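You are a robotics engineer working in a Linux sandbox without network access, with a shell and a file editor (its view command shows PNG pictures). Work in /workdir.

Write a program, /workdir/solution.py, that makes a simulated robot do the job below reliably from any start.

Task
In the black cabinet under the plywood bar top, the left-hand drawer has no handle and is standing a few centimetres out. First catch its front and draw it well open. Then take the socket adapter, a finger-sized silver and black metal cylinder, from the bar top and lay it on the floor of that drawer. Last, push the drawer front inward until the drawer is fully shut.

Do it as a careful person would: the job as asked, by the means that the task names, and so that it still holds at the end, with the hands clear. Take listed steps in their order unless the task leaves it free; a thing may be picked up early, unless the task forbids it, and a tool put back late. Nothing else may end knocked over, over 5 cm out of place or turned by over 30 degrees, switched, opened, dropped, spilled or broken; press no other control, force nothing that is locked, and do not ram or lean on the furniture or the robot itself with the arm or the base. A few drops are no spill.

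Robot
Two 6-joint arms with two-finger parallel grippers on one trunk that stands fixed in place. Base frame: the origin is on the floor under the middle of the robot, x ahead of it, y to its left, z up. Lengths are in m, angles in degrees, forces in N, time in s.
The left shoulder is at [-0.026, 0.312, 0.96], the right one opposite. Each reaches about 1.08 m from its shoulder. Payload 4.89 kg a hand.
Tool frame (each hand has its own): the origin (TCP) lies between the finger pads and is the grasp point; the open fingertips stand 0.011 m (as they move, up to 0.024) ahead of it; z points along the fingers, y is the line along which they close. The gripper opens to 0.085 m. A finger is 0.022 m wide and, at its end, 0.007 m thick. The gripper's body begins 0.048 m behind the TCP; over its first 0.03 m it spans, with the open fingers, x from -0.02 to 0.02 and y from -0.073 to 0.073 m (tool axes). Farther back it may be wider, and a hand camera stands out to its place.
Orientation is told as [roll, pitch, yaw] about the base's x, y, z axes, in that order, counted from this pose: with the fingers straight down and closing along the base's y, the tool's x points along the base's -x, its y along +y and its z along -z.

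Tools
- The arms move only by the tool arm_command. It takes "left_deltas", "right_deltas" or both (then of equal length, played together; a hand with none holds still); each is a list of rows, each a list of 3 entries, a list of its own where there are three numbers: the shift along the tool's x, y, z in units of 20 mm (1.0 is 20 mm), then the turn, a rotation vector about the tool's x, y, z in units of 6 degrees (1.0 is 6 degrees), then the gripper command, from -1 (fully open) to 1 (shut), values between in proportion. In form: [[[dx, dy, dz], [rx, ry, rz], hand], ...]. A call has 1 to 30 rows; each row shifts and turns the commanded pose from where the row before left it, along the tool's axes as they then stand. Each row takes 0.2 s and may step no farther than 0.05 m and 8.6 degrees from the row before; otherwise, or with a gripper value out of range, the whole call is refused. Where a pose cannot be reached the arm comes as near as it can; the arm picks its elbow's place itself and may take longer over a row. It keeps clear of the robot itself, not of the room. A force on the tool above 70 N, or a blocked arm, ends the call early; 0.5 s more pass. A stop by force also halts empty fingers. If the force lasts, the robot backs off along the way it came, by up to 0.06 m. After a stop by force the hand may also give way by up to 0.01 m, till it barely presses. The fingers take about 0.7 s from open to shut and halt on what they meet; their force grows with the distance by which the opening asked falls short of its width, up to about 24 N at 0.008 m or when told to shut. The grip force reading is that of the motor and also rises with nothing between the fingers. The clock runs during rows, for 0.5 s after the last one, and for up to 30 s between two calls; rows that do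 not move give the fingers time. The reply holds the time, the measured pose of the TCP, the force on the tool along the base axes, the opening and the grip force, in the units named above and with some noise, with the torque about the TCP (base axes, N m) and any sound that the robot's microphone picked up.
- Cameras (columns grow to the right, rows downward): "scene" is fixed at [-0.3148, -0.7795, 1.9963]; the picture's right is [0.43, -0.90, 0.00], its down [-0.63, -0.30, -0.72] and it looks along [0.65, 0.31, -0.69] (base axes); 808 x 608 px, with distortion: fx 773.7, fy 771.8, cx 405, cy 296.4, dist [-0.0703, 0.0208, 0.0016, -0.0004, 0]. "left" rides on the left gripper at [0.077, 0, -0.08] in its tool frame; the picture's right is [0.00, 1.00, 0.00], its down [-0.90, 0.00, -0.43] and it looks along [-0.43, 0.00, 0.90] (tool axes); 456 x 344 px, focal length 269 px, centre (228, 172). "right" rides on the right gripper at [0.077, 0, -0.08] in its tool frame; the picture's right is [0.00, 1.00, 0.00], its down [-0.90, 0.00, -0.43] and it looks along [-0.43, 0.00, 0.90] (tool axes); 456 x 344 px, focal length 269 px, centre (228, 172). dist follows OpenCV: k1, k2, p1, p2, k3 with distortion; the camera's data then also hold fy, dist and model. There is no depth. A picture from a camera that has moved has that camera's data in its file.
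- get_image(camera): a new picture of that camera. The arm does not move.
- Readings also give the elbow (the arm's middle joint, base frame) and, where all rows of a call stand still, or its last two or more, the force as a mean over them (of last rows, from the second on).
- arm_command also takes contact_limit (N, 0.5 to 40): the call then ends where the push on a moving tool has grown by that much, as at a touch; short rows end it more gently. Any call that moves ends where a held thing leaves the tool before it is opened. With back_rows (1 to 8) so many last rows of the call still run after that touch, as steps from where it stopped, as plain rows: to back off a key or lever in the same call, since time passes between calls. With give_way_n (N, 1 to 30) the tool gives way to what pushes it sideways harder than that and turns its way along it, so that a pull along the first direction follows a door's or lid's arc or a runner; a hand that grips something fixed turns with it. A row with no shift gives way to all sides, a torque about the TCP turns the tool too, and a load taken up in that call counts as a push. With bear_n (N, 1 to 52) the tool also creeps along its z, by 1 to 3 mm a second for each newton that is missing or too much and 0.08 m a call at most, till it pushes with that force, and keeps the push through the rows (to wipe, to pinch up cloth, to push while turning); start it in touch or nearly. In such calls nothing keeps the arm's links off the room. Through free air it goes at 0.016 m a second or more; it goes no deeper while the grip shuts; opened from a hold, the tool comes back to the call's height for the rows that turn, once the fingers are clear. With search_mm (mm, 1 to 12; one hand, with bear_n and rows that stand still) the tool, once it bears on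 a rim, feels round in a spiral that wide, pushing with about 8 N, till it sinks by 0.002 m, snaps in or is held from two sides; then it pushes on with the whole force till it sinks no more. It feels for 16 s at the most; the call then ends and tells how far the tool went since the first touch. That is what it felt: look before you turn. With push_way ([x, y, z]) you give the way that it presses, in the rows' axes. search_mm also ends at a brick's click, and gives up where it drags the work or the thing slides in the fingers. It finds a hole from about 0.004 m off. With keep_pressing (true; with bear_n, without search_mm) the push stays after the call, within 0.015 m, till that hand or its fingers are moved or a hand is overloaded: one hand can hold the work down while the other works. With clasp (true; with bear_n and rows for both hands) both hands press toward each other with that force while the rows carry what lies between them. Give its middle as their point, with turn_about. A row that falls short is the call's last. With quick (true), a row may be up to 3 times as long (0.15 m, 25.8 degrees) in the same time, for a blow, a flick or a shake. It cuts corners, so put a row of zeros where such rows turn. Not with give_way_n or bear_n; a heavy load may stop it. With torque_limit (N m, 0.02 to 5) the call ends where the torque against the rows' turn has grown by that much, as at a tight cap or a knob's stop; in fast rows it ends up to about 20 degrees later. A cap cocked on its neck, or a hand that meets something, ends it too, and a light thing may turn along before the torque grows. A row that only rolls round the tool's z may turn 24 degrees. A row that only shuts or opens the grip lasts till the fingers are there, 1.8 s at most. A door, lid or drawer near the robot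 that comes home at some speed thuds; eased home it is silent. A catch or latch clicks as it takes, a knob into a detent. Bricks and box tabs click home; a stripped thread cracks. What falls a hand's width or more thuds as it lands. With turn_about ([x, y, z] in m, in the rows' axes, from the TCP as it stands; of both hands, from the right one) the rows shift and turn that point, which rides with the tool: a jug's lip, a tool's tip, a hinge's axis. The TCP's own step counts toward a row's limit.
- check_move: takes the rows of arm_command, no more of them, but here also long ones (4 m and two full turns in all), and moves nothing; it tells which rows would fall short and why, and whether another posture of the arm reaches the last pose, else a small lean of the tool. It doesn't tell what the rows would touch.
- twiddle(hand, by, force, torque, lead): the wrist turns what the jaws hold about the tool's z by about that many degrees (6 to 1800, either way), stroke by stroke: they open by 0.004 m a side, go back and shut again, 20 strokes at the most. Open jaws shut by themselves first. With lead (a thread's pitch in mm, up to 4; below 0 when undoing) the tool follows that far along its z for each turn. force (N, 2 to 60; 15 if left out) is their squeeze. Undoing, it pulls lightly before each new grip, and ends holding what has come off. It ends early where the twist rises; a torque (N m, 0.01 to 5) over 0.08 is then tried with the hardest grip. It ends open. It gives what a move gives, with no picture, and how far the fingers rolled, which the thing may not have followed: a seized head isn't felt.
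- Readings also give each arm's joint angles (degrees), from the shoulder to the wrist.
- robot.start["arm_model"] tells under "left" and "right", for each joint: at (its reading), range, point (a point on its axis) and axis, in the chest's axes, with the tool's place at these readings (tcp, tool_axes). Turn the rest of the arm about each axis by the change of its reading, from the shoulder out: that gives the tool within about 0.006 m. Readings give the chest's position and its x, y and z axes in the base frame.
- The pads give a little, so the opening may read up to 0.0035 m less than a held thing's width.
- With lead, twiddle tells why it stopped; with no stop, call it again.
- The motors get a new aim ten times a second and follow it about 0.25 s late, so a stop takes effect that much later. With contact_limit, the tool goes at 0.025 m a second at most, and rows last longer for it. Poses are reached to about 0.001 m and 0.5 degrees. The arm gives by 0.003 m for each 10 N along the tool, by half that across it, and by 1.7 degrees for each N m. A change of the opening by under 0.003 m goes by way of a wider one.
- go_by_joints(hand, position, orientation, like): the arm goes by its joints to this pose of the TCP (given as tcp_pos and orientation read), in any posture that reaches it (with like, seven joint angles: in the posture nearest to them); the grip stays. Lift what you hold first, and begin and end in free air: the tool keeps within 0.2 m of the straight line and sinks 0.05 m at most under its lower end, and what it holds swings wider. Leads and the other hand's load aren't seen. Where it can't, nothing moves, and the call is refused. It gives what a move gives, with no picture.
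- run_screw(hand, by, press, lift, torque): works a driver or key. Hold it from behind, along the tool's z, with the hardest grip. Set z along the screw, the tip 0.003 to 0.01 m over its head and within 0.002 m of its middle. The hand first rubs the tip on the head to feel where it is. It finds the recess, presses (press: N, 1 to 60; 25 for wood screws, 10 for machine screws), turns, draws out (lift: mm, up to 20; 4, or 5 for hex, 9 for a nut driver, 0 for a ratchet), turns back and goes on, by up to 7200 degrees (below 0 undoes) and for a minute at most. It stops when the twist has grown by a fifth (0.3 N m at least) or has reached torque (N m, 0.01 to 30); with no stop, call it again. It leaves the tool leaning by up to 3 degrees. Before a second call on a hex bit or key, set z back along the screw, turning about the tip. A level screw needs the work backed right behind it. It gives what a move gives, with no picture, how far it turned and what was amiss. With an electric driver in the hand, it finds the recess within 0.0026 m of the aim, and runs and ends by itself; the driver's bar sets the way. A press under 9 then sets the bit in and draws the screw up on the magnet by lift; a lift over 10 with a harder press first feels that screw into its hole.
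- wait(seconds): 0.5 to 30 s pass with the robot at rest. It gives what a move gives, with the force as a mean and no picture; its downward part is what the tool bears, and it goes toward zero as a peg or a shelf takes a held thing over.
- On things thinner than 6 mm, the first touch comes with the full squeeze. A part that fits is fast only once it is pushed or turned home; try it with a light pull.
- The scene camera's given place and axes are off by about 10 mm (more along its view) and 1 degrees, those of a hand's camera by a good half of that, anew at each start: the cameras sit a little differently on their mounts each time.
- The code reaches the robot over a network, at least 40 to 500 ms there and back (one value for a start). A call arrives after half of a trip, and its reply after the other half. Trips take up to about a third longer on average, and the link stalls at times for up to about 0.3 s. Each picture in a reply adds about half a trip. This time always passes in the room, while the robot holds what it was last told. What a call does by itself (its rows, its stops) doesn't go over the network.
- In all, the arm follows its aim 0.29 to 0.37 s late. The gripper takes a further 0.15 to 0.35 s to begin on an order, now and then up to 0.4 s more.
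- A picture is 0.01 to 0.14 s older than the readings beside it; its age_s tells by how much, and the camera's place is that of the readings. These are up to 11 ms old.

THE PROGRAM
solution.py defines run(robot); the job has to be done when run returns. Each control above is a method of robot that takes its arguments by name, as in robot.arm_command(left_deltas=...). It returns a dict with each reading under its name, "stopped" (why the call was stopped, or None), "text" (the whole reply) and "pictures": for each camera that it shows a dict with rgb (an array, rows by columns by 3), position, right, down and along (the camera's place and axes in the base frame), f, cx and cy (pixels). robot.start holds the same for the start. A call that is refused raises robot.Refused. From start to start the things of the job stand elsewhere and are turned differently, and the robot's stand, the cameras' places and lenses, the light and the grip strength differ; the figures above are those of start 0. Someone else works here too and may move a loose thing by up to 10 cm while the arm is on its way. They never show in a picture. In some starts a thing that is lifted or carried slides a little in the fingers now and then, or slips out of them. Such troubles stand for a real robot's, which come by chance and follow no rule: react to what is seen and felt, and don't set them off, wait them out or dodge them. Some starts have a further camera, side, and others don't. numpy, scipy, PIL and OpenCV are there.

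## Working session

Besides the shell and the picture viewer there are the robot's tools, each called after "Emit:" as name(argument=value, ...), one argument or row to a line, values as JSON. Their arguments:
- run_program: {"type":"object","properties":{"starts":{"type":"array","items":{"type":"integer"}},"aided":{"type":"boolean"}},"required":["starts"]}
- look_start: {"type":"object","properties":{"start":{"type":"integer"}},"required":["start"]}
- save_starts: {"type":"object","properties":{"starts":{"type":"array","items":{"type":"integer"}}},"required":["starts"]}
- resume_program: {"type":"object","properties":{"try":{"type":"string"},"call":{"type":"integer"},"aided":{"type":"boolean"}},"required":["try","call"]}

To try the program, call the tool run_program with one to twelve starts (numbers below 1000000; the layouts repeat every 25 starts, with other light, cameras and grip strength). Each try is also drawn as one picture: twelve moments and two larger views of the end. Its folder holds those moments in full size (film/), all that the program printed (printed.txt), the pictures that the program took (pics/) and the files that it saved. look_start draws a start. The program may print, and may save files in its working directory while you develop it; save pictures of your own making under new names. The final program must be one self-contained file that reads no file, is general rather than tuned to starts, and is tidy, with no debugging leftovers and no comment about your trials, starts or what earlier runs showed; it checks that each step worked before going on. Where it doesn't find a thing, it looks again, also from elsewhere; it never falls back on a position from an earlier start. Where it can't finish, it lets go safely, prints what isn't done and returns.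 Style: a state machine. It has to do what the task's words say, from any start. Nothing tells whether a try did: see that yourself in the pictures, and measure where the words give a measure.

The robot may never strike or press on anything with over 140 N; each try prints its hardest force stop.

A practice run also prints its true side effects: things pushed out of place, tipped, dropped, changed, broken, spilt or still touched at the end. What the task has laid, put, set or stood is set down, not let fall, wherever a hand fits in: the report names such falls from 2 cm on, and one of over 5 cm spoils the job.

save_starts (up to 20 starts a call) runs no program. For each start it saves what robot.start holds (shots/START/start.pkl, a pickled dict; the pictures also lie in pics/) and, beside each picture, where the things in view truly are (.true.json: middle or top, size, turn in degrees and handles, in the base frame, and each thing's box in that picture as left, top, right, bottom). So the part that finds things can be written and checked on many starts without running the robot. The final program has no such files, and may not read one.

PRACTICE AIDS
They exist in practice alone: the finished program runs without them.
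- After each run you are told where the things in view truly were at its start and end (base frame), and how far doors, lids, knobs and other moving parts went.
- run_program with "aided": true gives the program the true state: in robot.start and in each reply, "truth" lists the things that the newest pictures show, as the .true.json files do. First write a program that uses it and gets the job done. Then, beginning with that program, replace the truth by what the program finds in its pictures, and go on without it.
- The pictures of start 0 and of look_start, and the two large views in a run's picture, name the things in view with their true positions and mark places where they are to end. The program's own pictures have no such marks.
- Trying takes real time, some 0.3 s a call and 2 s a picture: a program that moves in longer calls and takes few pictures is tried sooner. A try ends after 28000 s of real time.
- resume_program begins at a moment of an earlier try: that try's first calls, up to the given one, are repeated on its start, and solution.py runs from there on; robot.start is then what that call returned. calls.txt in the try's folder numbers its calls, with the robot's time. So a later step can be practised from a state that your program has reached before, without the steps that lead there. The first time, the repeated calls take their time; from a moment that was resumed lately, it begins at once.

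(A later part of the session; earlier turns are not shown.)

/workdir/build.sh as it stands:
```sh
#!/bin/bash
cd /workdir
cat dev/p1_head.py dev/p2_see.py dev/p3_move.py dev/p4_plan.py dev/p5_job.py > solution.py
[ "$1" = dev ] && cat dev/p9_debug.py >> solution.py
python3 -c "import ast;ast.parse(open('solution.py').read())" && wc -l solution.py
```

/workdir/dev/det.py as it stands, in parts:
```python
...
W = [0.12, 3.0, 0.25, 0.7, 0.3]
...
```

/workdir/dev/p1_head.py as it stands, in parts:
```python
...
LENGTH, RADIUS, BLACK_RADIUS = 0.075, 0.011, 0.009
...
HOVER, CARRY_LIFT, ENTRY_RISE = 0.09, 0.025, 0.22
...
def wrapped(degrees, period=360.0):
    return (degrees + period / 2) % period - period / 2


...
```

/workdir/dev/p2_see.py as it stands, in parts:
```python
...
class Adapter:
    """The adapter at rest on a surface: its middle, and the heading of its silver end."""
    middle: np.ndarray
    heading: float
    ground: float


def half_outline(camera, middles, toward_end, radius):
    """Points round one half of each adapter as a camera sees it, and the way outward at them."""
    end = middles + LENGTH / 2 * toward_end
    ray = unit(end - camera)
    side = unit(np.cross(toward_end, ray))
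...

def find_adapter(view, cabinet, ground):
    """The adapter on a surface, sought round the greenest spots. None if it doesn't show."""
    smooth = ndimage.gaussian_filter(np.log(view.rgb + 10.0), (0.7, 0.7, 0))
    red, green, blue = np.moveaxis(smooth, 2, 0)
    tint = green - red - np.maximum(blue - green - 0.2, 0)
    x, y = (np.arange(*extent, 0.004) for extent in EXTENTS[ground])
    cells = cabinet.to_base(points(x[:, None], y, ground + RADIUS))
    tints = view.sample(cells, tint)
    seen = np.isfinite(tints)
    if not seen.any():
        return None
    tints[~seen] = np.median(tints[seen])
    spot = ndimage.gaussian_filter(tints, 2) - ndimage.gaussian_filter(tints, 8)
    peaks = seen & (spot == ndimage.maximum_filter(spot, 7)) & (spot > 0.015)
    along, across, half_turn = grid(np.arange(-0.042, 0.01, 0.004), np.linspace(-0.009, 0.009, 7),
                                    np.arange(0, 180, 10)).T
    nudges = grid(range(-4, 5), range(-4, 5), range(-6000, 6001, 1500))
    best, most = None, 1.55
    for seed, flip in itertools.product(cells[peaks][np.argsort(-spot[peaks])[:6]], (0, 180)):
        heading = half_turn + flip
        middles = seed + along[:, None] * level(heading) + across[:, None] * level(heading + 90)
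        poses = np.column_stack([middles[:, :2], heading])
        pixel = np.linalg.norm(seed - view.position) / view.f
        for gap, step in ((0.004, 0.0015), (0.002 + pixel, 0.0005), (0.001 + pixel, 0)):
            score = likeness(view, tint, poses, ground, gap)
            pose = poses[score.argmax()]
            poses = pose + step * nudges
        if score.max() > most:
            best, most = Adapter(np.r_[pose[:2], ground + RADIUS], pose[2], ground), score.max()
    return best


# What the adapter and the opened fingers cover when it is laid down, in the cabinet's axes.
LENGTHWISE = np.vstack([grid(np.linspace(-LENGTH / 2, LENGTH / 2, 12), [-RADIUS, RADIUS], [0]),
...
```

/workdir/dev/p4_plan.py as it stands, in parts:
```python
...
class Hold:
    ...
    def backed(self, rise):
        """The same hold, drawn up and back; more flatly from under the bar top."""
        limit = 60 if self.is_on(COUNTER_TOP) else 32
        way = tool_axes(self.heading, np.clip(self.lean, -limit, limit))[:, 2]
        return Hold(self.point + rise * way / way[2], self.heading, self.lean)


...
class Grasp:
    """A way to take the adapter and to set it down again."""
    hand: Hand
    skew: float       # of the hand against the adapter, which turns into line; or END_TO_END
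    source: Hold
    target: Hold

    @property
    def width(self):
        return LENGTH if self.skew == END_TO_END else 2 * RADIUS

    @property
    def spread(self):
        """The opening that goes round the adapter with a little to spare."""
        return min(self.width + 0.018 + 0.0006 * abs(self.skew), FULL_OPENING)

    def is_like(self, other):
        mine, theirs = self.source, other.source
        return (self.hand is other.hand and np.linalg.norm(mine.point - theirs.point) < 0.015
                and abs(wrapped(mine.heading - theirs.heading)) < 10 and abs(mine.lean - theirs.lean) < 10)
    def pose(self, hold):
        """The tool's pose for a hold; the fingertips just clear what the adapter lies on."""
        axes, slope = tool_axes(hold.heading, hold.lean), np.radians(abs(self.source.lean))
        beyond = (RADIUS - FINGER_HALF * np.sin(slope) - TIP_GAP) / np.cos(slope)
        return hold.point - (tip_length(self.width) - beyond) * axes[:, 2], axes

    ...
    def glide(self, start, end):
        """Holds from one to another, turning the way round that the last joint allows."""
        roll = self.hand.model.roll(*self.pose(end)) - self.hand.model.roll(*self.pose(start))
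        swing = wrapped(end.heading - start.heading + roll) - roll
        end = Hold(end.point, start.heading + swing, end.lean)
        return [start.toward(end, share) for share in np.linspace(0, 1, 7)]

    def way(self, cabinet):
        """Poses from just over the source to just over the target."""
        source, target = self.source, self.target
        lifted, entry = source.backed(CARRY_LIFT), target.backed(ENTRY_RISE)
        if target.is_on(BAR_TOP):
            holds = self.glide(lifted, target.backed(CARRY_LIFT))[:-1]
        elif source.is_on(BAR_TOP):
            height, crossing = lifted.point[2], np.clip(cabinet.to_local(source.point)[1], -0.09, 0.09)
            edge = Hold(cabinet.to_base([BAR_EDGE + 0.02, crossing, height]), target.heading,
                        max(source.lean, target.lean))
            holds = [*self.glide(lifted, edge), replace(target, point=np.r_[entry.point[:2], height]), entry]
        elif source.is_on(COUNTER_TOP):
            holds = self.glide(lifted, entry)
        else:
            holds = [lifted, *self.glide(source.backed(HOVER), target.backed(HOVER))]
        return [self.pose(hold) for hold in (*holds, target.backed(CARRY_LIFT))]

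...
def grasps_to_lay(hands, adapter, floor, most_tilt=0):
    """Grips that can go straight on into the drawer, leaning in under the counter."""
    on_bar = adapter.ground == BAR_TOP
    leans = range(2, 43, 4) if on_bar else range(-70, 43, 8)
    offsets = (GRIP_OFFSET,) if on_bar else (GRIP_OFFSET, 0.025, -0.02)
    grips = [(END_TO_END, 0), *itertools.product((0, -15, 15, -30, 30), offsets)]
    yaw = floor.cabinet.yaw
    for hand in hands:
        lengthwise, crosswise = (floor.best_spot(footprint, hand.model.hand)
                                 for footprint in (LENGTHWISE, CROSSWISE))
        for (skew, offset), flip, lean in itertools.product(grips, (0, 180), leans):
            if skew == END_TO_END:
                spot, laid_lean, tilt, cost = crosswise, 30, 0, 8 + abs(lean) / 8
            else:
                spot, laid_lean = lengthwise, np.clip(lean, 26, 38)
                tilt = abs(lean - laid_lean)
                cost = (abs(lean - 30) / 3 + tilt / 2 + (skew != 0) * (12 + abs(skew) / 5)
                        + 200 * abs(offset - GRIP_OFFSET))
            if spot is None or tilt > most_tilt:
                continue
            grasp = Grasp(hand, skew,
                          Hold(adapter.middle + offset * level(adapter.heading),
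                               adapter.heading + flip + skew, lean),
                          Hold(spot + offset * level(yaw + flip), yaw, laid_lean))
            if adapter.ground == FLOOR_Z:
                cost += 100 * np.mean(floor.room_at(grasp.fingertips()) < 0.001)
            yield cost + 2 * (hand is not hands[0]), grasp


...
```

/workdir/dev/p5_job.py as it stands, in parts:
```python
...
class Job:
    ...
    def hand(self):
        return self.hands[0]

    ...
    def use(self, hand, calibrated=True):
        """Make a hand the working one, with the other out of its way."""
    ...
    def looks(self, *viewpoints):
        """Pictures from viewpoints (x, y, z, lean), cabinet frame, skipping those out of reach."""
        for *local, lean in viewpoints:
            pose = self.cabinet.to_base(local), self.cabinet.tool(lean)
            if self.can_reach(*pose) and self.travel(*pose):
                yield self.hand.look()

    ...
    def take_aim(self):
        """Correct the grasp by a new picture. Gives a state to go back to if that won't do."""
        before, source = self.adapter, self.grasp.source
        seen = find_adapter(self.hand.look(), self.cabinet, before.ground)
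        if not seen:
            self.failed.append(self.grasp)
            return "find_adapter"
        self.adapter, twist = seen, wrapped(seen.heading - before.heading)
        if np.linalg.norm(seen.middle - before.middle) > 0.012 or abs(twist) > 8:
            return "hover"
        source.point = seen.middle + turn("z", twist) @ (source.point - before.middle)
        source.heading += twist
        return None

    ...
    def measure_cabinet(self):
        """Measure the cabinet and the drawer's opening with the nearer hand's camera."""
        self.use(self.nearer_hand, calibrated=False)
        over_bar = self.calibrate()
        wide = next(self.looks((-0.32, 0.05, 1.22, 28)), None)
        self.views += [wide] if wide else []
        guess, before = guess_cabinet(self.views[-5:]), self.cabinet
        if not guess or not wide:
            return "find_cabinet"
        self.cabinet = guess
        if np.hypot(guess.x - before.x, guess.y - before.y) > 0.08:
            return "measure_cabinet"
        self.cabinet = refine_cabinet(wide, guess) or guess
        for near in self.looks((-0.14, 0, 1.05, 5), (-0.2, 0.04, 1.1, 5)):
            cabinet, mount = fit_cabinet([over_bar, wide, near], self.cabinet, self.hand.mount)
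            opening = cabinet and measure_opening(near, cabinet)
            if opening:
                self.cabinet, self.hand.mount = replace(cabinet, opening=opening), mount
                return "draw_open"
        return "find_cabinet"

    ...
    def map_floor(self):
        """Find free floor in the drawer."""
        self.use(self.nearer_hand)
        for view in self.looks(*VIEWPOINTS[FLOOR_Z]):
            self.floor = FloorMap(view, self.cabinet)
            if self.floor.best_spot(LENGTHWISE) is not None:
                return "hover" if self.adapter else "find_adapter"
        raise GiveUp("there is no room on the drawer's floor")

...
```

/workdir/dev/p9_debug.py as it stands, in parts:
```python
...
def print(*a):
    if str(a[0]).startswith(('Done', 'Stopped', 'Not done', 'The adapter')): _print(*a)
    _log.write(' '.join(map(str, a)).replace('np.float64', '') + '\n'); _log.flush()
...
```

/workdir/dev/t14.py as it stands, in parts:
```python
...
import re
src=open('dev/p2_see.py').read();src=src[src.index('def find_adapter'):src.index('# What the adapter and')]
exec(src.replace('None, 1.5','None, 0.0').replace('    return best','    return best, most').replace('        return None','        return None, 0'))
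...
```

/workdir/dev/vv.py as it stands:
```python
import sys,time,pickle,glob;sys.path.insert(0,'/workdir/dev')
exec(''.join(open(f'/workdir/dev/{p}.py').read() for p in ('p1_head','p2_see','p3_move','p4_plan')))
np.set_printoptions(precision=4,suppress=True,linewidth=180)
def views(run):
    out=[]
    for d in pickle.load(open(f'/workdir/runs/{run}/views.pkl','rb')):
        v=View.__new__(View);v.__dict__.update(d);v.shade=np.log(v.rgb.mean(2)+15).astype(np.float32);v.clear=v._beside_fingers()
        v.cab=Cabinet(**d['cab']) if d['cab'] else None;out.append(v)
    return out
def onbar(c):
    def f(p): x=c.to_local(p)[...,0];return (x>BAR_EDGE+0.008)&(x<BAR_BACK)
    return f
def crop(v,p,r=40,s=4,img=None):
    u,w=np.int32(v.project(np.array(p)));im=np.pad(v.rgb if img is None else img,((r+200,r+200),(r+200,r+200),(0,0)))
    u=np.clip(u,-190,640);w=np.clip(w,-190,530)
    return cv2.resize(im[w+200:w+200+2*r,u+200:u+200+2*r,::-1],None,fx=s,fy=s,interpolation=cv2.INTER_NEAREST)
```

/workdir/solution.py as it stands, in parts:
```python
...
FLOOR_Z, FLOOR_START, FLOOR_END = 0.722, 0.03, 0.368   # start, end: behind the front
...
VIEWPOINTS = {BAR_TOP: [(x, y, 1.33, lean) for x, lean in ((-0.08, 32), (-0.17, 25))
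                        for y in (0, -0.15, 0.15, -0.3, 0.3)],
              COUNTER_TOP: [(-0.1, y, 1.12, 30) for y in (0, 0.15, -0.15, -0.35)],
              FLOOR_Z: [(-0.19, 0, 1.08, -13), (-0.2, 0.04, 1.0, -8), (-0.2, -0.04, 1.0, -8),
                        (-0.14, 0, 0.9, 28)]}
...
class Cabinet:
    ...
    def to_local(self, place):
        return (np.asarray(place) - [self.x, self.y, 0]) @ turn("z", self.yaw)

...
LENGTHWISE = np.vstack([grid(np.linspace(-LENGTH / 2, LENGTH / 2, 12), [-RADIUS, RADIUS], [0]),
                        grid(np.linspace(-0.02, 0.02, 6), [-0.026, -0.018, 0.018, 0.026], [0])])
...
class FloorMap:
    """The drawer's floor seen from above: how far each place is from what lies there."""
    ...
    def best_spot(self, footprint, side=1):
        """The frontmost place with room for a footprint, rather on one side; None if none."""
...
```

View /workdir/pics/m.png

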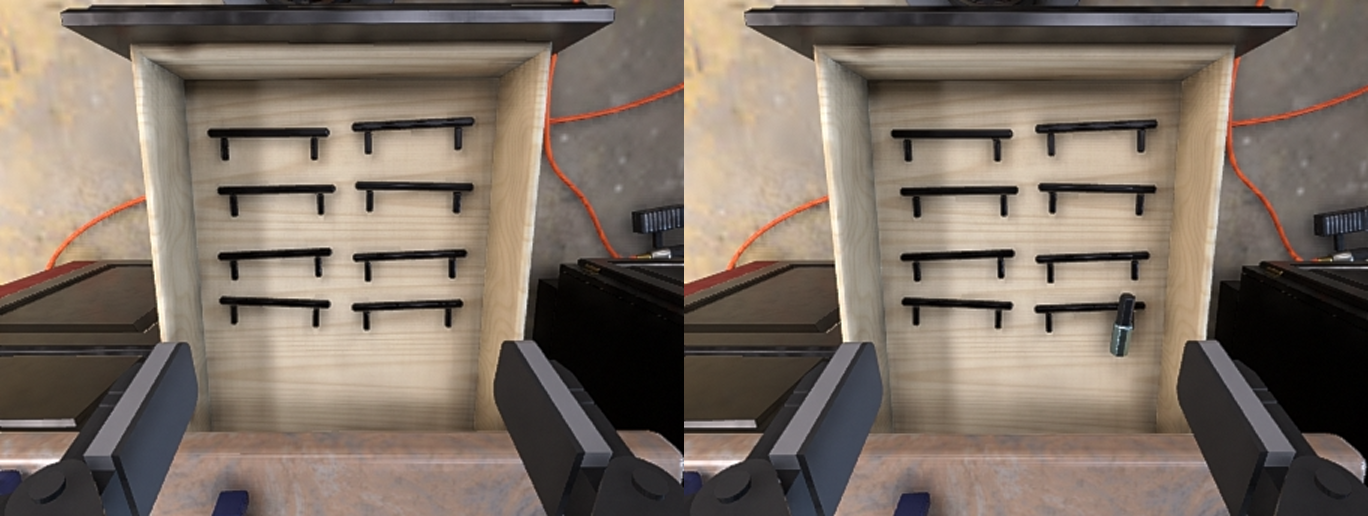

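```bash
cd /workdir && python3 - <<'E'
p='dev/p4_plan.py';s=open(p).read()
s=s.replace("            yield cost + 2 * (hand is not hands[0]), grasp","            yield cost + (2 if on_bar else 30) * (hand is not hands[0]), grasp")
open(p,'w').write(s)
p='dev/p5_job.py';s=open(p).read()
s=s.replace('''        self.use(self.nearer_hand)
        for view in self.looks(*VIEWPOINTS[FLOOR_Z]):
            self.floor = FloorMap(view, self.cabinet)
            if self.floor.best_spot(LENGTHWISE) is not None:
                return "hover" if self.adapter else "find_adapter"
''','''        for hand in tuple(self.hands):
            self.use(hand)
            for view in self.looks(*VIEWPOINTS[FLOOR_Z]):
                self.floor = FloorMap(view, self.cabinet)
                if self.floor.best_spot(LENGTHWISE) is not None:
                    return "hover" if self.adapter else "find_adapter"
''')
s=s.replace('''    @property
    def nearer_hand(self):
        return min(self.hands, key=lambda hand: np.hypot(*self.cabinet.to_local(hand.model.base)[:2]))

''','')
s=s.replace('''        self.use(self.nearer_hand, calibrated=False)
''','''        nearer = min(self.hands, key=lambda hand: np.hypot(*self.cabinet.to_local(hand.model.base)[:2]))
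        self.use(nearer, calibrated=False)
''')
open(p,'w').write(s)
E
./build.sh dev; cat dev/p9_drop.py >> solution.py; echo "DROP_XS=[0.06,0.05,0.04,0.03,0.01,-0.03,-0.08]; COLLECT=False" >> solution.py
```

```text
1150 solution.py
```

Emit:
run_program(
  starts=[30,27,24,40,46,45],
)

```text
start 30: the program ran to its end; ended at 182 s after 74 calls; force stops 0; side effects: socket driver was dropped, not set down; socket adapter was let fall 36 cm into its place; picture: runs/016_start30/film.png
truly, at the start (base frame, m): far black cabinet left drawer middle [0.777, -0.066, 0.749], slid to 0.06 (shut 0.0, open 0.36); socket adapter middle [0.951, -0.343, 1.091], turned -27.0 degrees; far black cabinet left drawer floor top [0.807, -0.067, 0.722], turned -90.0 degrees
truly, at the end (base frame, m): far black cabinet left drawer middle [0.837, -0.066, 0.749], slid to -0.0 (shut 0.0, open 0.36); socket adapter middle [0.972, -0.137, 0.732], turned -1.0 degrees
truly, parts that move: far black cabinet left drawer slides from 0 (shut) to 360 (open) mm: 60 at the start, -0 to 353.7 on the way, -0 at the end; bar clamp jaw slides from -80 (shut) to 100 (open) mm: 0 at the start, 0 to 0 on the way, 0 at the end; bar clamp trigger slides from 0 (shut) to 10 (open) mm: -0 at the start, -0 to -0 on the way, -0 at the end; bar clamp release button slides from 0 (shut) to 4 (open) mm: -0 at the start, -0 to -0 on the way, -0 at the end; far black cabinet right drawer slides from 0 (shut) to 360 (open) mm: 0 at the start, 0 to 0 on the way, 0 at the end
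Done: the adapter lies in the drawer, and the drawer is shut.

start 27: the program ran to its end; ended at 147 s after 56 calls; force stops 0; side effects: socket driver was dropped, not set down; picture: runs/016_start27/film.png
truly, at the start (base frame, m): far black cabinet left drawer middle [0.827, 0.134, 0.749], slid to 0.06 (shut 0.0, open 0.36); socket adapter middle [0.881, 0.021, 1.091], turned 75.0 degrees
truly, at the end (base frame, m): far black cabinet left drawer middle [0.887, 0.134, 0.749], slid to -0.0 (shut 0.0, open 0.36); socket adapter middle [1.104, 0.082, 0.732], turned -69.0 degrees
truly, parts that move: far black cabinet left drawer slides from 0 (shut) to 360 (open) mm: 60 at the start, -0 to 350.4 on the way, -0 at the end; bar clamp release button slides from 0 (shut) to 4 (open) mm: -0 at the start, -0 to -0 on the way, -0 at the end; bar clamp jaw slides from -80 (shut) to 100 (open) mm: 0 at the start, 0 to 0 on the way, 0 at the end; bar clamp trigger slides from 0 (shut) to 10 (open) mm: -0 at the start, -0 to -0 on the way, -0 at the end
The adapter fell into the drawer and can't be taken up to be laid afresh.
Not done: lay the adapter in it.

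start 24: the program ran to its end; ended at 172 s after 70 calls; force stops 0; side effects: none; picture: runs/016_start24/film.png
truly, at the start (base frame, m): far black cabinet left drawer middle [0.777, -0.066, 0.749], slid to 0.06 (shut 0.0, open 0.36); socket adapter middle [0.986, -0.153, 1.091], turned 93.0 degrees; far black cabinet left drawer floor top [0.807, -0.067, 0.722], turned -90.0 degrees
truly, at the end (base frame, m): far black cabinet left drawer middle [0.837, -0.066, 0.749], slid to -0.0 (shut 0.0, open 0.36); socket adapter middle [0.978, -0.134, 0.732], turned 2.0 degrees
truly, parts that move: far black cabinet left drawer slides from 0 (shut) to 360 (open) mm: 60 at the start, -0 to 351 on the way, -0 at the end; bar clamp release button slides from 0 (shut) to 4 (open) mm: -0 at the start, -0 to -0 on the way, -0 at the end; bar clamp jaw slides from -80 (shut) to 100 (open) mm: 0 at the start, 0 to 0 on the way, 0 at the end; bar clamp trigger slides from 0 (shut) to 10 (open) mm: -0 at the start, -0 to -0 on the way, -0 at the end; far black cabinet left door turns from 0 (shut) to 105 (open) degrees: 0 at the start, 0 to 0 on the way, 0 at the end; far black cabinet right drawer slides from 0 (shut) to 360 (open) mm: 0 at the start, 0 to 0 on the way, 0 at the end
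Done: the adapter lies in the drawer, and the drawer is shut.

start 40: the program ran to its end; ended at 170 s after 65 calls; force stops 0; side effects: none; picture: runs/016_start40/film.png
truly, at the start (base frame, m): far black cabinet left drawer middle [0.827, -0.216, 0.749], slid to 0.06 (shut 0.0, open 0.36); socket adapter middle [0.99, -0.118, 1.091], turned 32.0 degrees; far black cabinet left drawer floor top [0.857, -0.217, 0.722], turned -90.0 degrees
truly, at the end (base frame, m): far black cabinet left drawer middle [0.887, -0.216, 0.749], slid to -0.0 (shut 0.0, open 0.36); socket adapter middle [1.032, -0.288, 0.732], turned 0.0 degrees
truly, parts that move: far black cabinet left drawer slides from 0 (shut) to 360 (open) mm: 60 at the start, -0 to 350.9 on the way, -0 at the end; bar clamp trigger slides from 0 (shut) to 10 (open) mm: -0 at the start, -0 to -0 on the way, -0 at the end; bar clamp release button slides from 0 (shut) to 4 (open) mm: -0 at the start, -0 to -0 on the way, -0 at the end; bar clamp jaw slides from -80 (shut) to 100 (open) mm: 0 at the start, 0 to 0 on the way, 0 at the end; far black cabinet left door turns from 0 (shut) to 105 (open) degrees: 0 at the start, 0 to 0 on the way, 0 at the end
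Done: the adapter lies in the drawer, and the drawer is shut.

start 46: the program ran to its end; ended at 214 s after 86 calls; force stops 0; side effects: none; picture: runs/016_start46/film.png
truly, at the start (base frame, m): far black cabinet left drawer middle [0.827, 0.134, 0.749], slid to 0.06 (shut 0.0, open 0.36); socket adapter middle [0.948, 0.104, 1.091], turned -74.0 degrees; far black cabinet left drawer floor top [0.857, 0.132, 0.722], turned -90.0 degrees
truly, at the end (base frame, m): far black cabinet left drawer middle [0.887, 0.134, 0.749], slid to -0.0 (shut 0.0, open 0.36); socket adapter middle [1.028, 0.193, 0.732], turned 89.0 degrees
truly, parts that move: far black cabinet left drawer slides from 0 (shut) to 360 (open) mm: 60 at the start, -0 to 353 on the way, -0 at the end; bar clamp release button slides from 0 (shut) to 4 (open) mm: -0 at the start, -0 to -0 on the way, -0 at the end; bar clamp jaw slides from -80 (shut) to 100 (open) mm: 0 at the start, 0 to 0 on the way, 0 at the end; bar clamp trigger slides from 0 (shut) to 10 (open) mm: -0 at the start, -0 to -0 on the way, -0 at the end; far black cabinet left door turns from 0 (shut) to 105 (open) degrees: 0 at the start, 0 to 0 on the way, 0 at the end
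Done: the adapter lies in the drawer, and the drawer is shut.

start 45: the program ran to its end; ended at 222 s after 96 calls; force stops 0; side effects: socket driver was dropped, not set down; socket adapter was let fall 16 cm into its place; picture: runs/016_start45/film.png
truly, at the start (base frame, m): far black cabinet left drawer middle [0.877, 0.134, 0.749], slid to 0.06 (shut 0.0, open 0.36); socket adapter middle [0.932, -0.048, 1.091], turned -70.0 degrees
truly, at the end (base frame, m): far black cabinet left drawer middle [0.937, 0.134, 0.749], slid to -0.0 (shut 0.0, open 0.36); socket adapter middle [1.086, 0.068, 0.732], turned 0.0 degrees
truly, parts that move: far black cabinet left drawer slides from 0 (shut) to 360 (open) mm: 60 at the start, -0 to 350 on the way, -0 at the end; bar clamp release button slides from 0 (shut) to 4 (open) mm: -0 at the start, -0 to -0 on the way, -0 at the end; bar clamp jaw slides from -80 (shut) to 100 (open) mm: 0 at the start, 0 to 0 on the way, 0 at the end; bar clamp trigger slides from 0 (shut) to 10 (open) mm: -0 at the start, -0 to -0 on the way, -0 at the end; far black cabinet right drawer slides from 0 (shut) to 360 (open) mm: 0 at the start, 0 to 0 on the way, 0 at the end; far black cabinet left door turns from 0 (shut) to 105 (open) degrees: 0 at the start, 0 to 0 on the way, 0 at the end
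Done: the adapter lies in the drawer, and the drawer is shut.
```

```bash
cd /workdir && for s in 30 27 45; do echo "#### $s"; sed -n '/DROP/,/== push/p' runs/016_start$s/log.txt | cut -c1-210 | grep -vE '^   view' | awk '/== grip/{g=1} /== check_drawer/{g=0} g||/^==|DROP|Adapter|Hold|stopped|heard/' ; done
```

```text
#### 30
   DROP at -0.07381445467304197 row 17
   r 22  at [-0.1875 -0.0654  1.1312] F [-0.2, 0.3, -0.1] w 0.0849 t 78.9   ['heard: thud']
== find_adapter
    find_adapter Adapter(middle=array([ 0.5439, -0.0856,  0.733 ]), heading=(127.0), ground=0.722) 0.8s
== map_floor
== hover
    find_adapter Adapter(middle=array([ 0.5448, -0.0872,  0.733 ]), heading=(124.5), ground=0.722) 0.8s
    right 0 Hold(point=array([ 0.5307, -0.0666,  0.733 ]), heading=(304.5), lean=26) Hold(point=array([ 0.5976, -0.1365,  0.733 ]), heading=(-0.1023257830781608), lean=np.int64(26)) [-0.0686 -0.067   0.733 ]
== grip
   r 6  at [-0.1519  0.0253  0.7903] F [0.0, 0.3, -0.1] w 0.085 t 107.5   
    find_adapter Adapter(middle=array([ 0.5439, -0.0862,  0.733 ]), heading=(124.5), ground=0.722) 1.2s
   r 3  at [-0.1519  0.0254  0.7904] F [0.1, 0.7, -0.6] w 0.0403 t 111.1   
   r 5  at [-0.1476  0.0203  0.7741] F [0.0, -0.4, 0.4] w 0.0403 t 112.9   
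   r 12 4 at [-0.1431  0.0117  0.7539] F [-0.5, 0.6, 1.0] w 0.0407 t 115.6 stopped in row 11 (right hand): the force on the tool changed by as much as was asked; the commanded pose now   
   r 3  at [-0.143   0.0118  0.754 ] F [0.8, 0.2, 0.3] w 0.0206 t 117.6   
== carry
   r 5  at [-0.1489  0.0199  0.7744] F [-0.5, -0.4, -0.7] w 0.0206 t 119.5   
   r 22  at [-0.0873 -0.0657  0.7748] F [-0.1, -0.6, -0.6] w 0.0206 t 124.9   
== set_down
   r 15 3 at [-0.0795 -0.067   0.7542] F [0.1, 1.1, 0.9] w 0.0206 t 128.2 stopped in row 12 (right hand): the force on the tool changed by as much as was asked; the commanded pose now   
   r 3  at [-0.0797 -0.0671  0.7541] F [0.2, 0.3, -0.2] w 0.0397 t 130.2   
   r 15  at [-0.1875 -0.0662  0.9749] F [-0.4, 0.3, 0.2] w 0.0397 t 134.0   
   r 3  at [-0.1875 -0.0662  0.9749] F [0.1, 0.2, 0.2] w 0.0852 t 136.2   
== check_drawer
    find_adapter Adapter(middle=array([ 0.6177, -0.139 ,  0.733 ]), heading=(179.25), ground=0.722) 1.4s
== push_shut
#### 27
   DROP at -0.08144137568356122 row 17
   r 22  at [-0.1704 -0.0681  1.1294] F [-0.3, 0.5, 0.2] w 0.0854 t 83.7   ['heard: thud']
== find_adapter
    find_adapter Adapter(middle=array([0.7493, 0.083 , 0.733 ]), heading=(110.75), ground=0.722) 1.4s
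== map_floor
== hover
== push_shut
#### 45
   DROP at 0.0508833245581784 row 6
   r 11  at [-0.0587 -0.0691  1.1227] F [-0.6, -0.4, -0.6] w 0.0851 t 84.5   ['heard: thud, thud']
== find_adapter
    find_adapter Adapter(middle=array([0.6351, 0.041 , 0.733 ]), heading=(104.75), ground=0.722) 0.6s
== map_floor
== hover
    find_adapter Adapter(middle=array([0.6324, 0.0405, 0.733 ]), heading=(104.5), ground=0.722) 1.2s
    right 0 Hold(point=array([0.6299, 0.0502, 0.733 ]), heading=(284.5), lean=34) Hold(point=array([0.7301, 0.0691, 0.733 ]), heading=(-0.03062926093723016), lean=np.int64(34)) [-0.0355 -0.067   0.733 ]
== grip
   r 6  at [-0.145  -0.0517  0.7893] F [-0.1, -0.4, 0.7] w 0.0853 t 110.3   
    find_adapter Adapter(middle=array([0.625 , 0.0791, 0.733 ]), heading=(277.75), ground=0.722) 0.9s
   r 6  at [-0.153  -0.0199  0.839 ] F [-0.4, 0.0, -0.6] w 0.0853 t 113.5   
== hover
   r 4  at [-0.1499  0.0138  0.8398] F [-0.4, 0.4, -0.2] w 0.0853 t 115.3   
    find_adapter Adapter(middle=array([0.6319, 0.0395, 0.733 ]), heading=(104.75), ground=0.722) 1.1s
    right 0 Hold(point=array([0.6223, 0.0989, 0.733 ]), heading=(277.75), lean=26) Hold(point=array([0.7201, 0.0691, 0.733 ]), heading=(-0.03062926093723016), lean=np.int64(26)) [-0.0455 -0.067   0.733 ]
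== hover
   r 4  at [-0.1443 -0.0509  0.8397] F [0.2, 0.2, -0.3] w 0.0853 t 118.5   
    find_adapter Adapter(middle=array([0.6323, 0.0407, 0.733 ]), heading=(104.75), ground=0.722) 1.3s
    right 0 Hold(point=array([0.6374, 0.0214, 0.733 ]), heading=(284.75), lean=34) Hold(point=array([0.7601, 0.0691, 0.733 ]), heading=(-0.03062926093723016), lean=np.int64(34)) [-0.0055 -0.067   0.733 ]
== grip
   r 6  at [-0.1389 -0.08    0.7885] F [0.3, 0.0, -0.1] w 0.0853 t 122.1   
    find_adapter Adapter(middle=array([0.6273, 0.071 , 0.733 ]), heading=(277.75), ground=0.722) 1.3s
   r 6  at [-0.1487 -0.0469  0.8383] F [-0.1, 0.2, -0.9] w 0.0853 t 125.7   
== hover
   r 3  at [-0.1458 -0.0095  0.8404] F [0.6, 1.3, 0.3] w 0.0853 t 127.3   
    find_adapter Adapter(middle=array([0.6319, 0.041 , 0.733 ]), heading=(104.75), ground=0.722) 1.3s
    right 0 Hold(point=array([0.6287, 0.0611, 0.733 ]), heading=(277.75), lean=34) Hold(point=array([0.7501, 0.0691, 0.733 ]), heading=(-0.03062926093723016), lean=np.int64(34)) [-0.0155 -0.067   0.733 ]
== hover
   r 4  at [-0.1458 -0.0479  0.8391] F [0.5, 1.1, 0.8] w 0.0853 t 130.7   
    find_adapter Adapter(middle=array([0.6319, 0.0415, 0.733 ]), heading=(104.75), ground=0.722) 1.0s
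    right 0 Hold(point=array([0.637 , 0.0222, 0.733 ]), heading=(284.75), lean=34) Hold(point=array([0.7601, 0.0691, 0.733 ]), heading=(-0.03062926093723016), lean=np.int64(34)) [-0.0055 -0.067   0.733 ]
== grip
   r 6  at [-0.1369 -0.0798  0.7892] F [-0.3, 0.5, 0.6] w 0.0853 t 134.0   
    find_adapter Adapter(middle=array([0.6273, 0.071 , 0.733 ]), heading=(277.75), ground=0.722) 1.4s
   r 6  at [-0.1453 -0.0469  0.8388] F [-0.5, -0.1, -0.2] w 0.0853 t 137.7   
== hover
   r 3  at [-0.1467 -0.0083  0.8384] F [-0.3, -0.4, 0.3] w 0.0853 t 139.4   
    find_adapter Adapter(middle=array([0.6323, 0.0397, 0.733 ]), heading=(104.0), ground=0.722) 1.2s
    right 0 Hold(point=array([0.6287, 0.0611, 0.733 ]), heading=(277.75), lean=34) Hold(point=array([0.7501, 0.0691, 0.733 ]), heading=(-0.03062926093723016), lean=np.int64(34)) [-0.0155 -0.067   0.733 ]
== hover
   r 4  at [-0.1448 -0.05    0.839 ] F [-1.0, 0.8, 0.2] w 0.0853 t 142.7   
    find_adapter Adapter(middle=array([0.6323, 0.0412, 0.733 ]), heading=(104.75), ground=0.722) 1.3s
    right 0 Hold(point=array([0.6374, 0.0219, 0.733 ]), heading=(284.75), lean=34) Hold(point=array([0.7601, 0.0691, 0.733 ]), heading=(-0.03062926093723016), lean=np.int64(34)) [-0.0055 -0.067   0.733 ]
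== grip
   r 6  at [-0.1377 -0.0796  0.7902] F [0.1, 0.1, -0.6] w 0.0853 t 146.3   
    find_adapter Adapter(middle=array([0.6327, 0.0392, 0.733 ]), heading=(104.75), ground=0.722) 1.4s
   r 3  at [-0.1378 -0.0795  0.7901] F [0.0, -0.3, 0.1] w 0.0404 t 150.0   
   r 6  at [-0.1338 -0.0906  0.7748] F [1.1, -0.6, -0.7] w 0.0404 t 152.1   
   r 12 4 at [-0.1307 -0.1058  0.75  ] F [0.2, -0.5, 0.3] w 0.0404 t 155.1 stopped in row 12 (right hand): the force on the tool changed by as much as was asked; the commanded pose now   
   r 3  at [-0.1307 -0.1058  0.7501] F [1.0, -0.3, 0.3] w 0.0179 t 157.5   
== carry
   r 5  at [-0.1352 -0.0911  0.7747] F [0.1, -1.0, -0.9] w 0.0179 t 159.3   
   r 22  at [-0.0317 -0.0655  0.7735] F [-0.5, 0.2, -1.1] w 0.0179 t 164.8   
== set_down
   r 15 3 at [-0.0178 -0.0679  0.7503] F [0.2, -0.9, 0.3] w 0.0179 t 168.6 stopped in row 14 (right hand): the force on the tool changed by as much as was asked; the commanded pose now   
   r 3  at [-0.0179 -0.0679  0.7503] F [-0.1, 0.1, -0.8] w 0.0396 t 170.7   
   r 16  at [-0.1663 -0.0672  0.9714] F [0.1, 0.7, 0.1] w 0.0396 t 174.6   
   r 3  at [-0.1662 -0.0672  0.9713] F [0.2, -0.1, 0.8] w 0.0847 t 176.6   
== check_drawer
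    find_adapter Adapter(middle=array([0.7387, 0.0676, 0.733 ]), heading=(179.0), ground=0.722) 0.6s
== push_shut
```

```bash
cd /workdir && for s in 24 40 46; do echo "#### $s"; sed -n '/DROP/,/== push/p' runs/016_start$s/log.txt | cut -c1-190 | grep -E 'DROP|Hold|stopped|heard' ; done
```

```text
#### 24
   DROP at -0.08996831839739426 row 18
   r 23  at [ 0.0992 -0.1004  1.1233] F [2.8, -0.1, -1.1] w 0.0129 t 80.0 stopped in row 12 (right hand): the held thing left the tool; the commanded pose is now the measured one  
    right 0 Hold(point=array([ 0.854 , -0.2056,  1.091 ]), heading=(445.5), lean=38) Hold(point=array([ 0.6232, -0.1369,  0.733 ]), heading=(-0.18355043554917508), lean=np.int64(38)) [-0.042
   r 15 3 at [-0.0593 -0.0664  0.756 ] F [0.0, -0.1, -1.1] w 0.0203 t 118.6 stopped in row 11 (right hand): the force on the tool changed by as much as was asked; the commanded pose now   
#### 40
   DROP at 0.04018900407645704 row 12
    right 0 Hold(point=array([ 0.7607, -0.203 ,  1.091 ]), heading=(364.5), lean=30) Hold(point=array([ 0.6725, -0.2869,  0.733 ]), heading=(-0.2157592633414998), lean=np.int64(30)) [-0.0434
   r 15 3 at [-0.0531 -0.0681  0.7497] F [-0.3, -0.9, -1.0] w 0.0203 t 117.0 stopped in row 14 (right hand): the force on the tool changed by as much as was asked; the commanded pose now   
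#### 46
   DROP at 0.003115983677885923 row 14
   l 19  at [-0.1041  0.0329  1.1253] F [0.4, 0.3, -0.1] w 0.0855 t 79.8   ['heard: thud']
    left 90 Hold(point=array([0.387 , 0.1713, 0.733 ]), heading=(542.25), lean=26) Hold(point=array([0.6795, 0.1936, 0.733 ]), heading=(0.07012787191843642), lean=30) [-0.0375  0.059   0.733
    left 90 Hold(point=array([0.3889, 0.1715, 0.733 ]), heading=(361.75), lean=-46) Hold(point=array([0.6795, 0.1936, 0.733 ]), heading=(0.07012787191843642), lean=30) [-0.0375  0.059   0.73
   l 15 3 at [-0.046   0.0592  0.7473] F [-0.4, -1.2, -0.8] w 0.076 t 161.0 stopped in row 13 (left hand): the force on the tool changed by as much as was asked; the commanded pose now l  
```

```bash
cd /workdir && grep -nE 'view|== |find_adapter' runs/016_start45/log.txt | sed -n '28,52p' | cut -c1-120; python3 - <<'E'
exec(open('dev/vv.py').read())
V=views('016_start45');W=views('016_start27');print(len(V),len(W))
T=[cv2.resize(v.rgb[:,:,::-1],None,fx=1.3,fy=1.3,interpolation=cv2.INTER_CUBIC) for v in (V[14],V[15],V[16],V[19],W[-2],W[-1])]
cv2.imwrite('pics/m.png',np.vstack([np.hstack(T[:3]),np.hstack(T[3:])]))
E
```

```text
69:    find_adapter None 0.0s
72:   view 13
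73:    find_adapter Adapter(middle=array([0.6351, 0.041 , 0.733 ]), heading=(104.75), ground=0.722) 0.6s
74:== map_floor
76:   view 14
77:== hover
79:   view 15
80:    find_adapter Adapter(middle=array([0.6324, 0.0405, 0.733 ]), heading=(104.5), ground=0.722) 1.2s
82:== grip
84:   view 16
85:    find_adapter Adapter(middle=array([0.625 , 0.0791, 0.733 ]), heading=(277.75), ground=0.722) 0.9s
87:== hover
89:   view 17
90:    find_adapter Adapter(middle=array([0.6319, 0.0395, 0.733 ]), heading=(104.75), ground=0.722) 1.1s
92:== hover
94:   view 18
95:    find_adapter Adapter(middle=array([0.6323, 0.0407, 0.733 ]), heading=(104.75), ground=0.722) 1.3s
97:== grip
99:   view 19
100:    find_adapter Adapter(middle=array([0.6273, 0.071 , 0.733 ]), heading=(277.75), ground=0.722) 1.3s
102:== hover
104:   view 20
105:    find_adapter Adapter(middle=array([0.6319, 0.041 , 0.733 ]), heading=(104.75), ground=0.722) 1.3s
107:== hover
109:   view 21
30 15
```

View /workdir/pics/m.png

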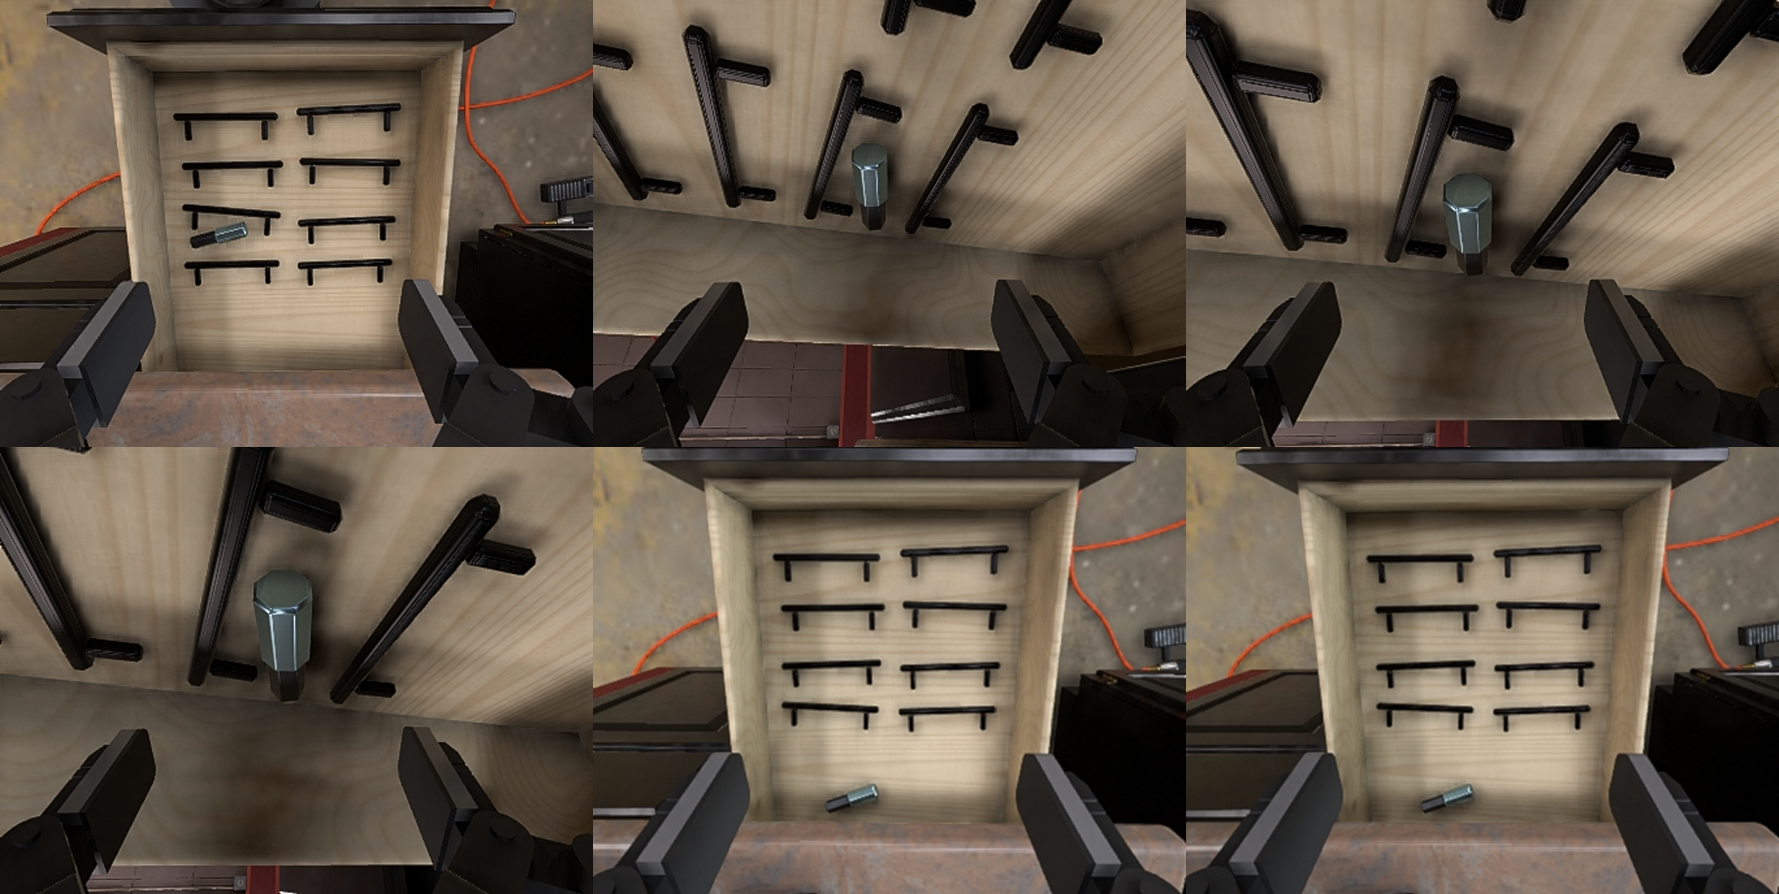

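```bash
cd /workdir && python3 - <<'E'
p='dev/p4_plan.py';s=open(p).read()
s=s.replace("(2 if on_bar else 30) * (hand is not hands[0])","2 * (hand is not hands[0])")
s=s.replace("""            holds = [lifted, *self.glide(source.backed(HOVER), target.backed(HOVER))]
""","""            holds = [lifted, *self.glide(source.backed(HOVER), entry)]
""")
open(p,'w').write(s)
p='dev/p2_see.py';s=open(p).read()
s=s.replace('''    heading: float
    ground: float

''','''    heading: float
    ground: float

    def agrees_with(self, other):
        return (other is not None and np.linalg.norm(self.middle - other.middle) < 0.012
                and abs(wrapped(self.heading - other.heading)) < 8)

''')
s=s.replace('''def find_adapter(view, cabinet, ground):
    """The adapter on a surface, sought round the greenest spots. None if it doesn't show."""''','''def find_adapter(view, cabinet, ground, last_seen=None):
    """The adapter on a surface, sought round the greenest spots. None if it doesn't show.

    Between fits that are about as good, the one that agrees with the last sighting wins.
    """''')
s=s.replace('''    best, most = None, 1.55
''','''    best, most = None, 0
''')
s=s.replace('''        if score.max() > most:
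            best, most = Adapter(np.r_[pose[:2], ground + RADIUS], pose[2], ground), score.max()
''','''        adapter = Adapter(np.r_[pose[:2], ground + RADIUS], pose[2], ground)
        merit = score.max() + 0.25 * adapter.agrees_with(last_seen)
        if score.max() > 1.55 and merit > most:
            best, most = adapter, merit
''')
open(p,'w').write(s)
p='dev/p5_job.py';s=open(p).read()
s=s.replace('''self.cabinet, before.ground)''','''self.cabinet, before.ground, before)''')
s=s.replace('''        if np.linalg.norm(seen.middle - before.middle) > 0.012 or abs(twist) > 8:
''','''        if not seen.agrees_with(before):
''')
open(p,'w').write(s)
E
cat > dev/t15.py <<'E'
exec(open('dev/vv.py').read())
src=open('dev/p2_see.py').read();src=src[src.index('def find_adapter'):src.index('# What the adapter and')]
exec(src.replace('        if score.max() > 1.55',"        if score.max()>1.2: print('     ',pose,round(score.max(),2))\n        if score.max() > 1.55"))
V=views('016_start45');last=Adapter(np.array([0.6324,0.0405,0.733]),104.5,FLOOR_Z)
for k in (16,19,22): print(k,find_adapter(V[k],V[k].cab,FLOOR_Z,last))
E
python3 dev/t15.py; python3 dev/t13.py f
```

```text
      [  0.6334   0.0375 104.    ] 1.64
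      [  0.625    0.0791 277.75  ] 1.68
16 Adapter(middle=array([0.6334, 0.0375, 0.733 ]), heading=np.float64(104.0), ground=0.722)
      [  0.6332   0.0387 104.75  ] 1.59
      [  0.6273   0.071  277.75  ] 1.62
19 Adapter(middle=array([0.6332, 0.0387, 0.733 ]), heading=np.float64(104.75), ground=0.722)
      [  0.6327   0.0382 104.75  ] 1.56
      [  0.6273   0.071  277.75  ] 1.61
22 Adapter(middle=array([0.6327, 0.0382, 0.733 ]), heading=np.float64(104.75), ground=0.722)
Counter({(0.722, 'lay'): 50, (0.914, 'lay'): 44, (0.914, 'none'): 11, (0.722, 'none'): 6, (0.914, 'tilt'): 5, (0.722, 'tilt'): 4}) 2.4
Counter({'34': 40, '30': 32, '26': 22, None: 17, '38': 9})
0.722 [-0.02, -0.11] -75 | 0.722 [-0.01, 0.11] -18 | 0.722 [0.01, -0.08] 65 | 0.722 [0.01, -0.06] 78 | 0.722 [0.03, -0.05] -76 | 0.722 [0.03, 0.05] 80 | 0.914 [0.09, -0.2] -62 | 0.914 [0.1, -0.16] 83 | 0.914 [0.1, -0.12] 16 | 0.914 [0.1, -0.05] -77 | 0.914 [0.1, 0.04] -61 | 0.914 [0.1, 0.07] -86 | 0.914 [0.11, -0.19] -18 | 0.914 [0.11, 0.05] 81 | 0.914 [0.11, 0.07] -75 | 0.914 [0.12, -0.21] 2 | 0.914 [0.12, -0.17] 2 | 
```

```bash
cd /workdir && python3 - <<'E'
p='dev/p2_see.py';s=open(p).read()
s=s.replace("    best, most = None, 0\n","    best, most = None, 1.55\n").replace("if score.max() > 1.55 and merit > most:","if merit > most:")
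s=s.replace("    Between fits that are about as good, the one that agrees with the last sighting wins.","    A fit that agrees with the last sighting has a head start.")
open(p,'w').write(s)
E
./build.sh dev; cat dev/p9_drop.py >> solution.py; echo "DROP_XS=[0.06,0.05,0.04,0.03,0.01,-0.03,-0.08]; COLLECT=False" >> solution.py
```

```text
1159 solution.py
```

Emit:
run_program(
  starts=[30,45,38,39],
)

```text
start 30: the program ran to its end; ended at 250 s after 111 calls; force stops 0; side effects: socket driver was dropped, not set down; picture: runs/017_start30/film.png
truly, at the start (base frame, m): far black cabinet left drawer middle [0.777, -0.066, 0.749], slid to 0.06 (shut 0.0, open 0.36); socket adapter middle [0.951, -0.343, 1.091], turned -27.0 degrees; far black cabinet left drawer floor top [0.807, -0.067, 0.722], turned -90.0 degrees
truly, at the end (base frame, m): far black cabinet left drawer middle [0.837, -0.066, 0.749], slid to -0.0 (shut 0.0, open 0.36); socket adapter middle [0.746, -0.215, 0.732], turned 9.0 degrees
truly, parts that move: far black cabinet left drawer slides from 0 (shut) to 360 (open) mm: 60 at the start, -0 to 354 on the way, -0 at the end; bar clamp jaw slides from -80 (shut) to 100 (open) mm: 0 at the start, 0 to 0 on the way, 0 at the end; bar clamp trigger slides from 0 (shut) to 10 (open) mm: -0 at the start, -0 to -0 on the way, -0 at the end; bar clamp release button slides from 0 (shut) to 4 (open) mm: -0 at the start, -0 to -0 on the way, -0 at the end; far black cabinet right drawer slides from 0 (shut) to 360 (open) mm: 0 at the start, 0 to 0 on the way, 0 at the end
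The adapter fell into the drawer and can't be taken up to be laid afresh.
Not done: lay the adapter in it.

start 45: the program ran to its end; ended at 177 s after 73 calls; force stops 0; side effects: none; picture: runs/017_start45/film.png
truly, at the start (base frame, m): far black cabinet left drawer middle [0.877, 0.134, 0.749], slid to 0.06 (shut 0.0, open 0.36); socket adapter middle [0.932, -0.048, 1.091], turned -70.0 degrees
truly, at the end (base frame, m): far black cabinet left drawer middle [0.937, 0.134, 0.749], slid to -0.0 (shut 0.0, open 0.36); socket adapter middle [1.078, 0.081, 0.732], turned -90.0 degrees
truly, parts that move: far black cabinet left drawer slides from 0 (shut) to 360 (open) mm: 60 at the start, -0 to 350.2 on the way, -0 at the end; bar clamp release button slides from 0 (shut) to 4 (open) mm: -0 at the start, -0 to -0 on the way, -0 at the end; bar clamp jaw slides from -80 (shut) to 100 (open) mm: 0 at the start, 0 to 0 on the way, 0 at the end; bar clamp trigger slides from 0 (shut) to 10 (open) mm: -0 at the start, -0 to -0 on the way, -0 at the end; far black cabinet right drawer slides from 0 (shut) to 360 (open) mm: 0 at the start, 0 to 0 on the way, 0 at the end; far black cabinet left door turns from 0 (shut) to 105 (open) degrees: 0 at the start, 0 to 0 on the way, 0 at the end
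Done: the adapter lies in the drawer, and the drawer is shut.

start 38: the program ran to its end; ended at 185 s after 72 calls; force stops 0; side effects: none; picture: runs/017_start38/film.png
truly, at the start (base frame, m): far black cabinet left drawer middle [0.877, 0.134, 0.749], slid to 0.06 (shut 0.0, open 0.36); socket adapter middle [0.998, 0.143, 1.091], turned 165.0 degrees; far black cabinet left drawer floor top [0.907, 0.132, 0.722], turned -90.0 degrees
truly, at the end (base frame, m): far black cabinet left drawer middle [0.937, 0.134, 0.749], slid to -0.0 (shut 0.0, open 0.36); socket adapter middle [1.086, 0.199, 0.732], turned 180.0 degrees
truly, parts that move: far black cabinet left drawer slides from 0 (shut) to 360 (open) mm: 60 at the start, -0 to 353.6 on the way, -0 at the end; bar clamp jaw slides from -80 (shut) to 100 (open) mm: 0 at the start, 0 to 0 on the way, 0 at the end; bar clamp trigger slides from 0 (shut) to 10 (open) mm: -0 at the start, -0 to -0 on the way, -0 at the end; far black cabinet left door turns from 0 (shut) to 105 (open) degrees: 0 at the start, 0 to 0 on the way, 0 at the end; bar clamp release button slides from 0 (shut) to 4 (open) mm: -0 at the start, -0 to -0 on the way, -0 at the end
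Done: the adapter lies in the drawer, and the drawer is shut.

start 39: the program ran to its end; ended at 178 s after 64 calls; force stops 0; side effects: none; picture: runs/017_start39/film.png
truly, at the start (base frame, m): far black cabinet left drawer middle [0.827, -0.016, 0.749], slid to 0.06 (shut 0.0, open 0.36); socket adapter middle [0.984, -0.175, 1.091], turned -105.0 degrees; far black cabinet left drawer floor top [0.857, -0.018, 0.722], turned -90.0 degrees
truly, at the end (base frame, m): far black cabinet left drawer middle [0.887, -0.016, 0.749], slid to -0.0 (shut 0.0, open 0.36); socket adapter middle [1.023, -0.08, 0.732], turned -90.0 degrees
truly, parts that move: far black cabinet left drawer slides from 0 (shut) to 360 (open) mm: 60 at the start, -0 to 352.7 on the way, -0 at the end; bar clamp jaw slides from -80 (shut) to 100 (open) mm: 0 at the start, 0 to 0 on the way, 0 at the end; bar clamp trigger slides from 0 (shut) to 10 (open) mm: -0 at the start, -0 to -0 on the way, -0 at the end; bar clamp release button slides from 0 (shut) to 4 (open) mm: -0 at the start, -0 to -0 on the way, -0 at the end; far black cabinet left door turns from 0 (shut) to 105 (open) degrees: 0 at the start, 0 to 0 on the way, 0 at the end
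Done: the adapter lies in the drawer, and the drawer is shut.
```

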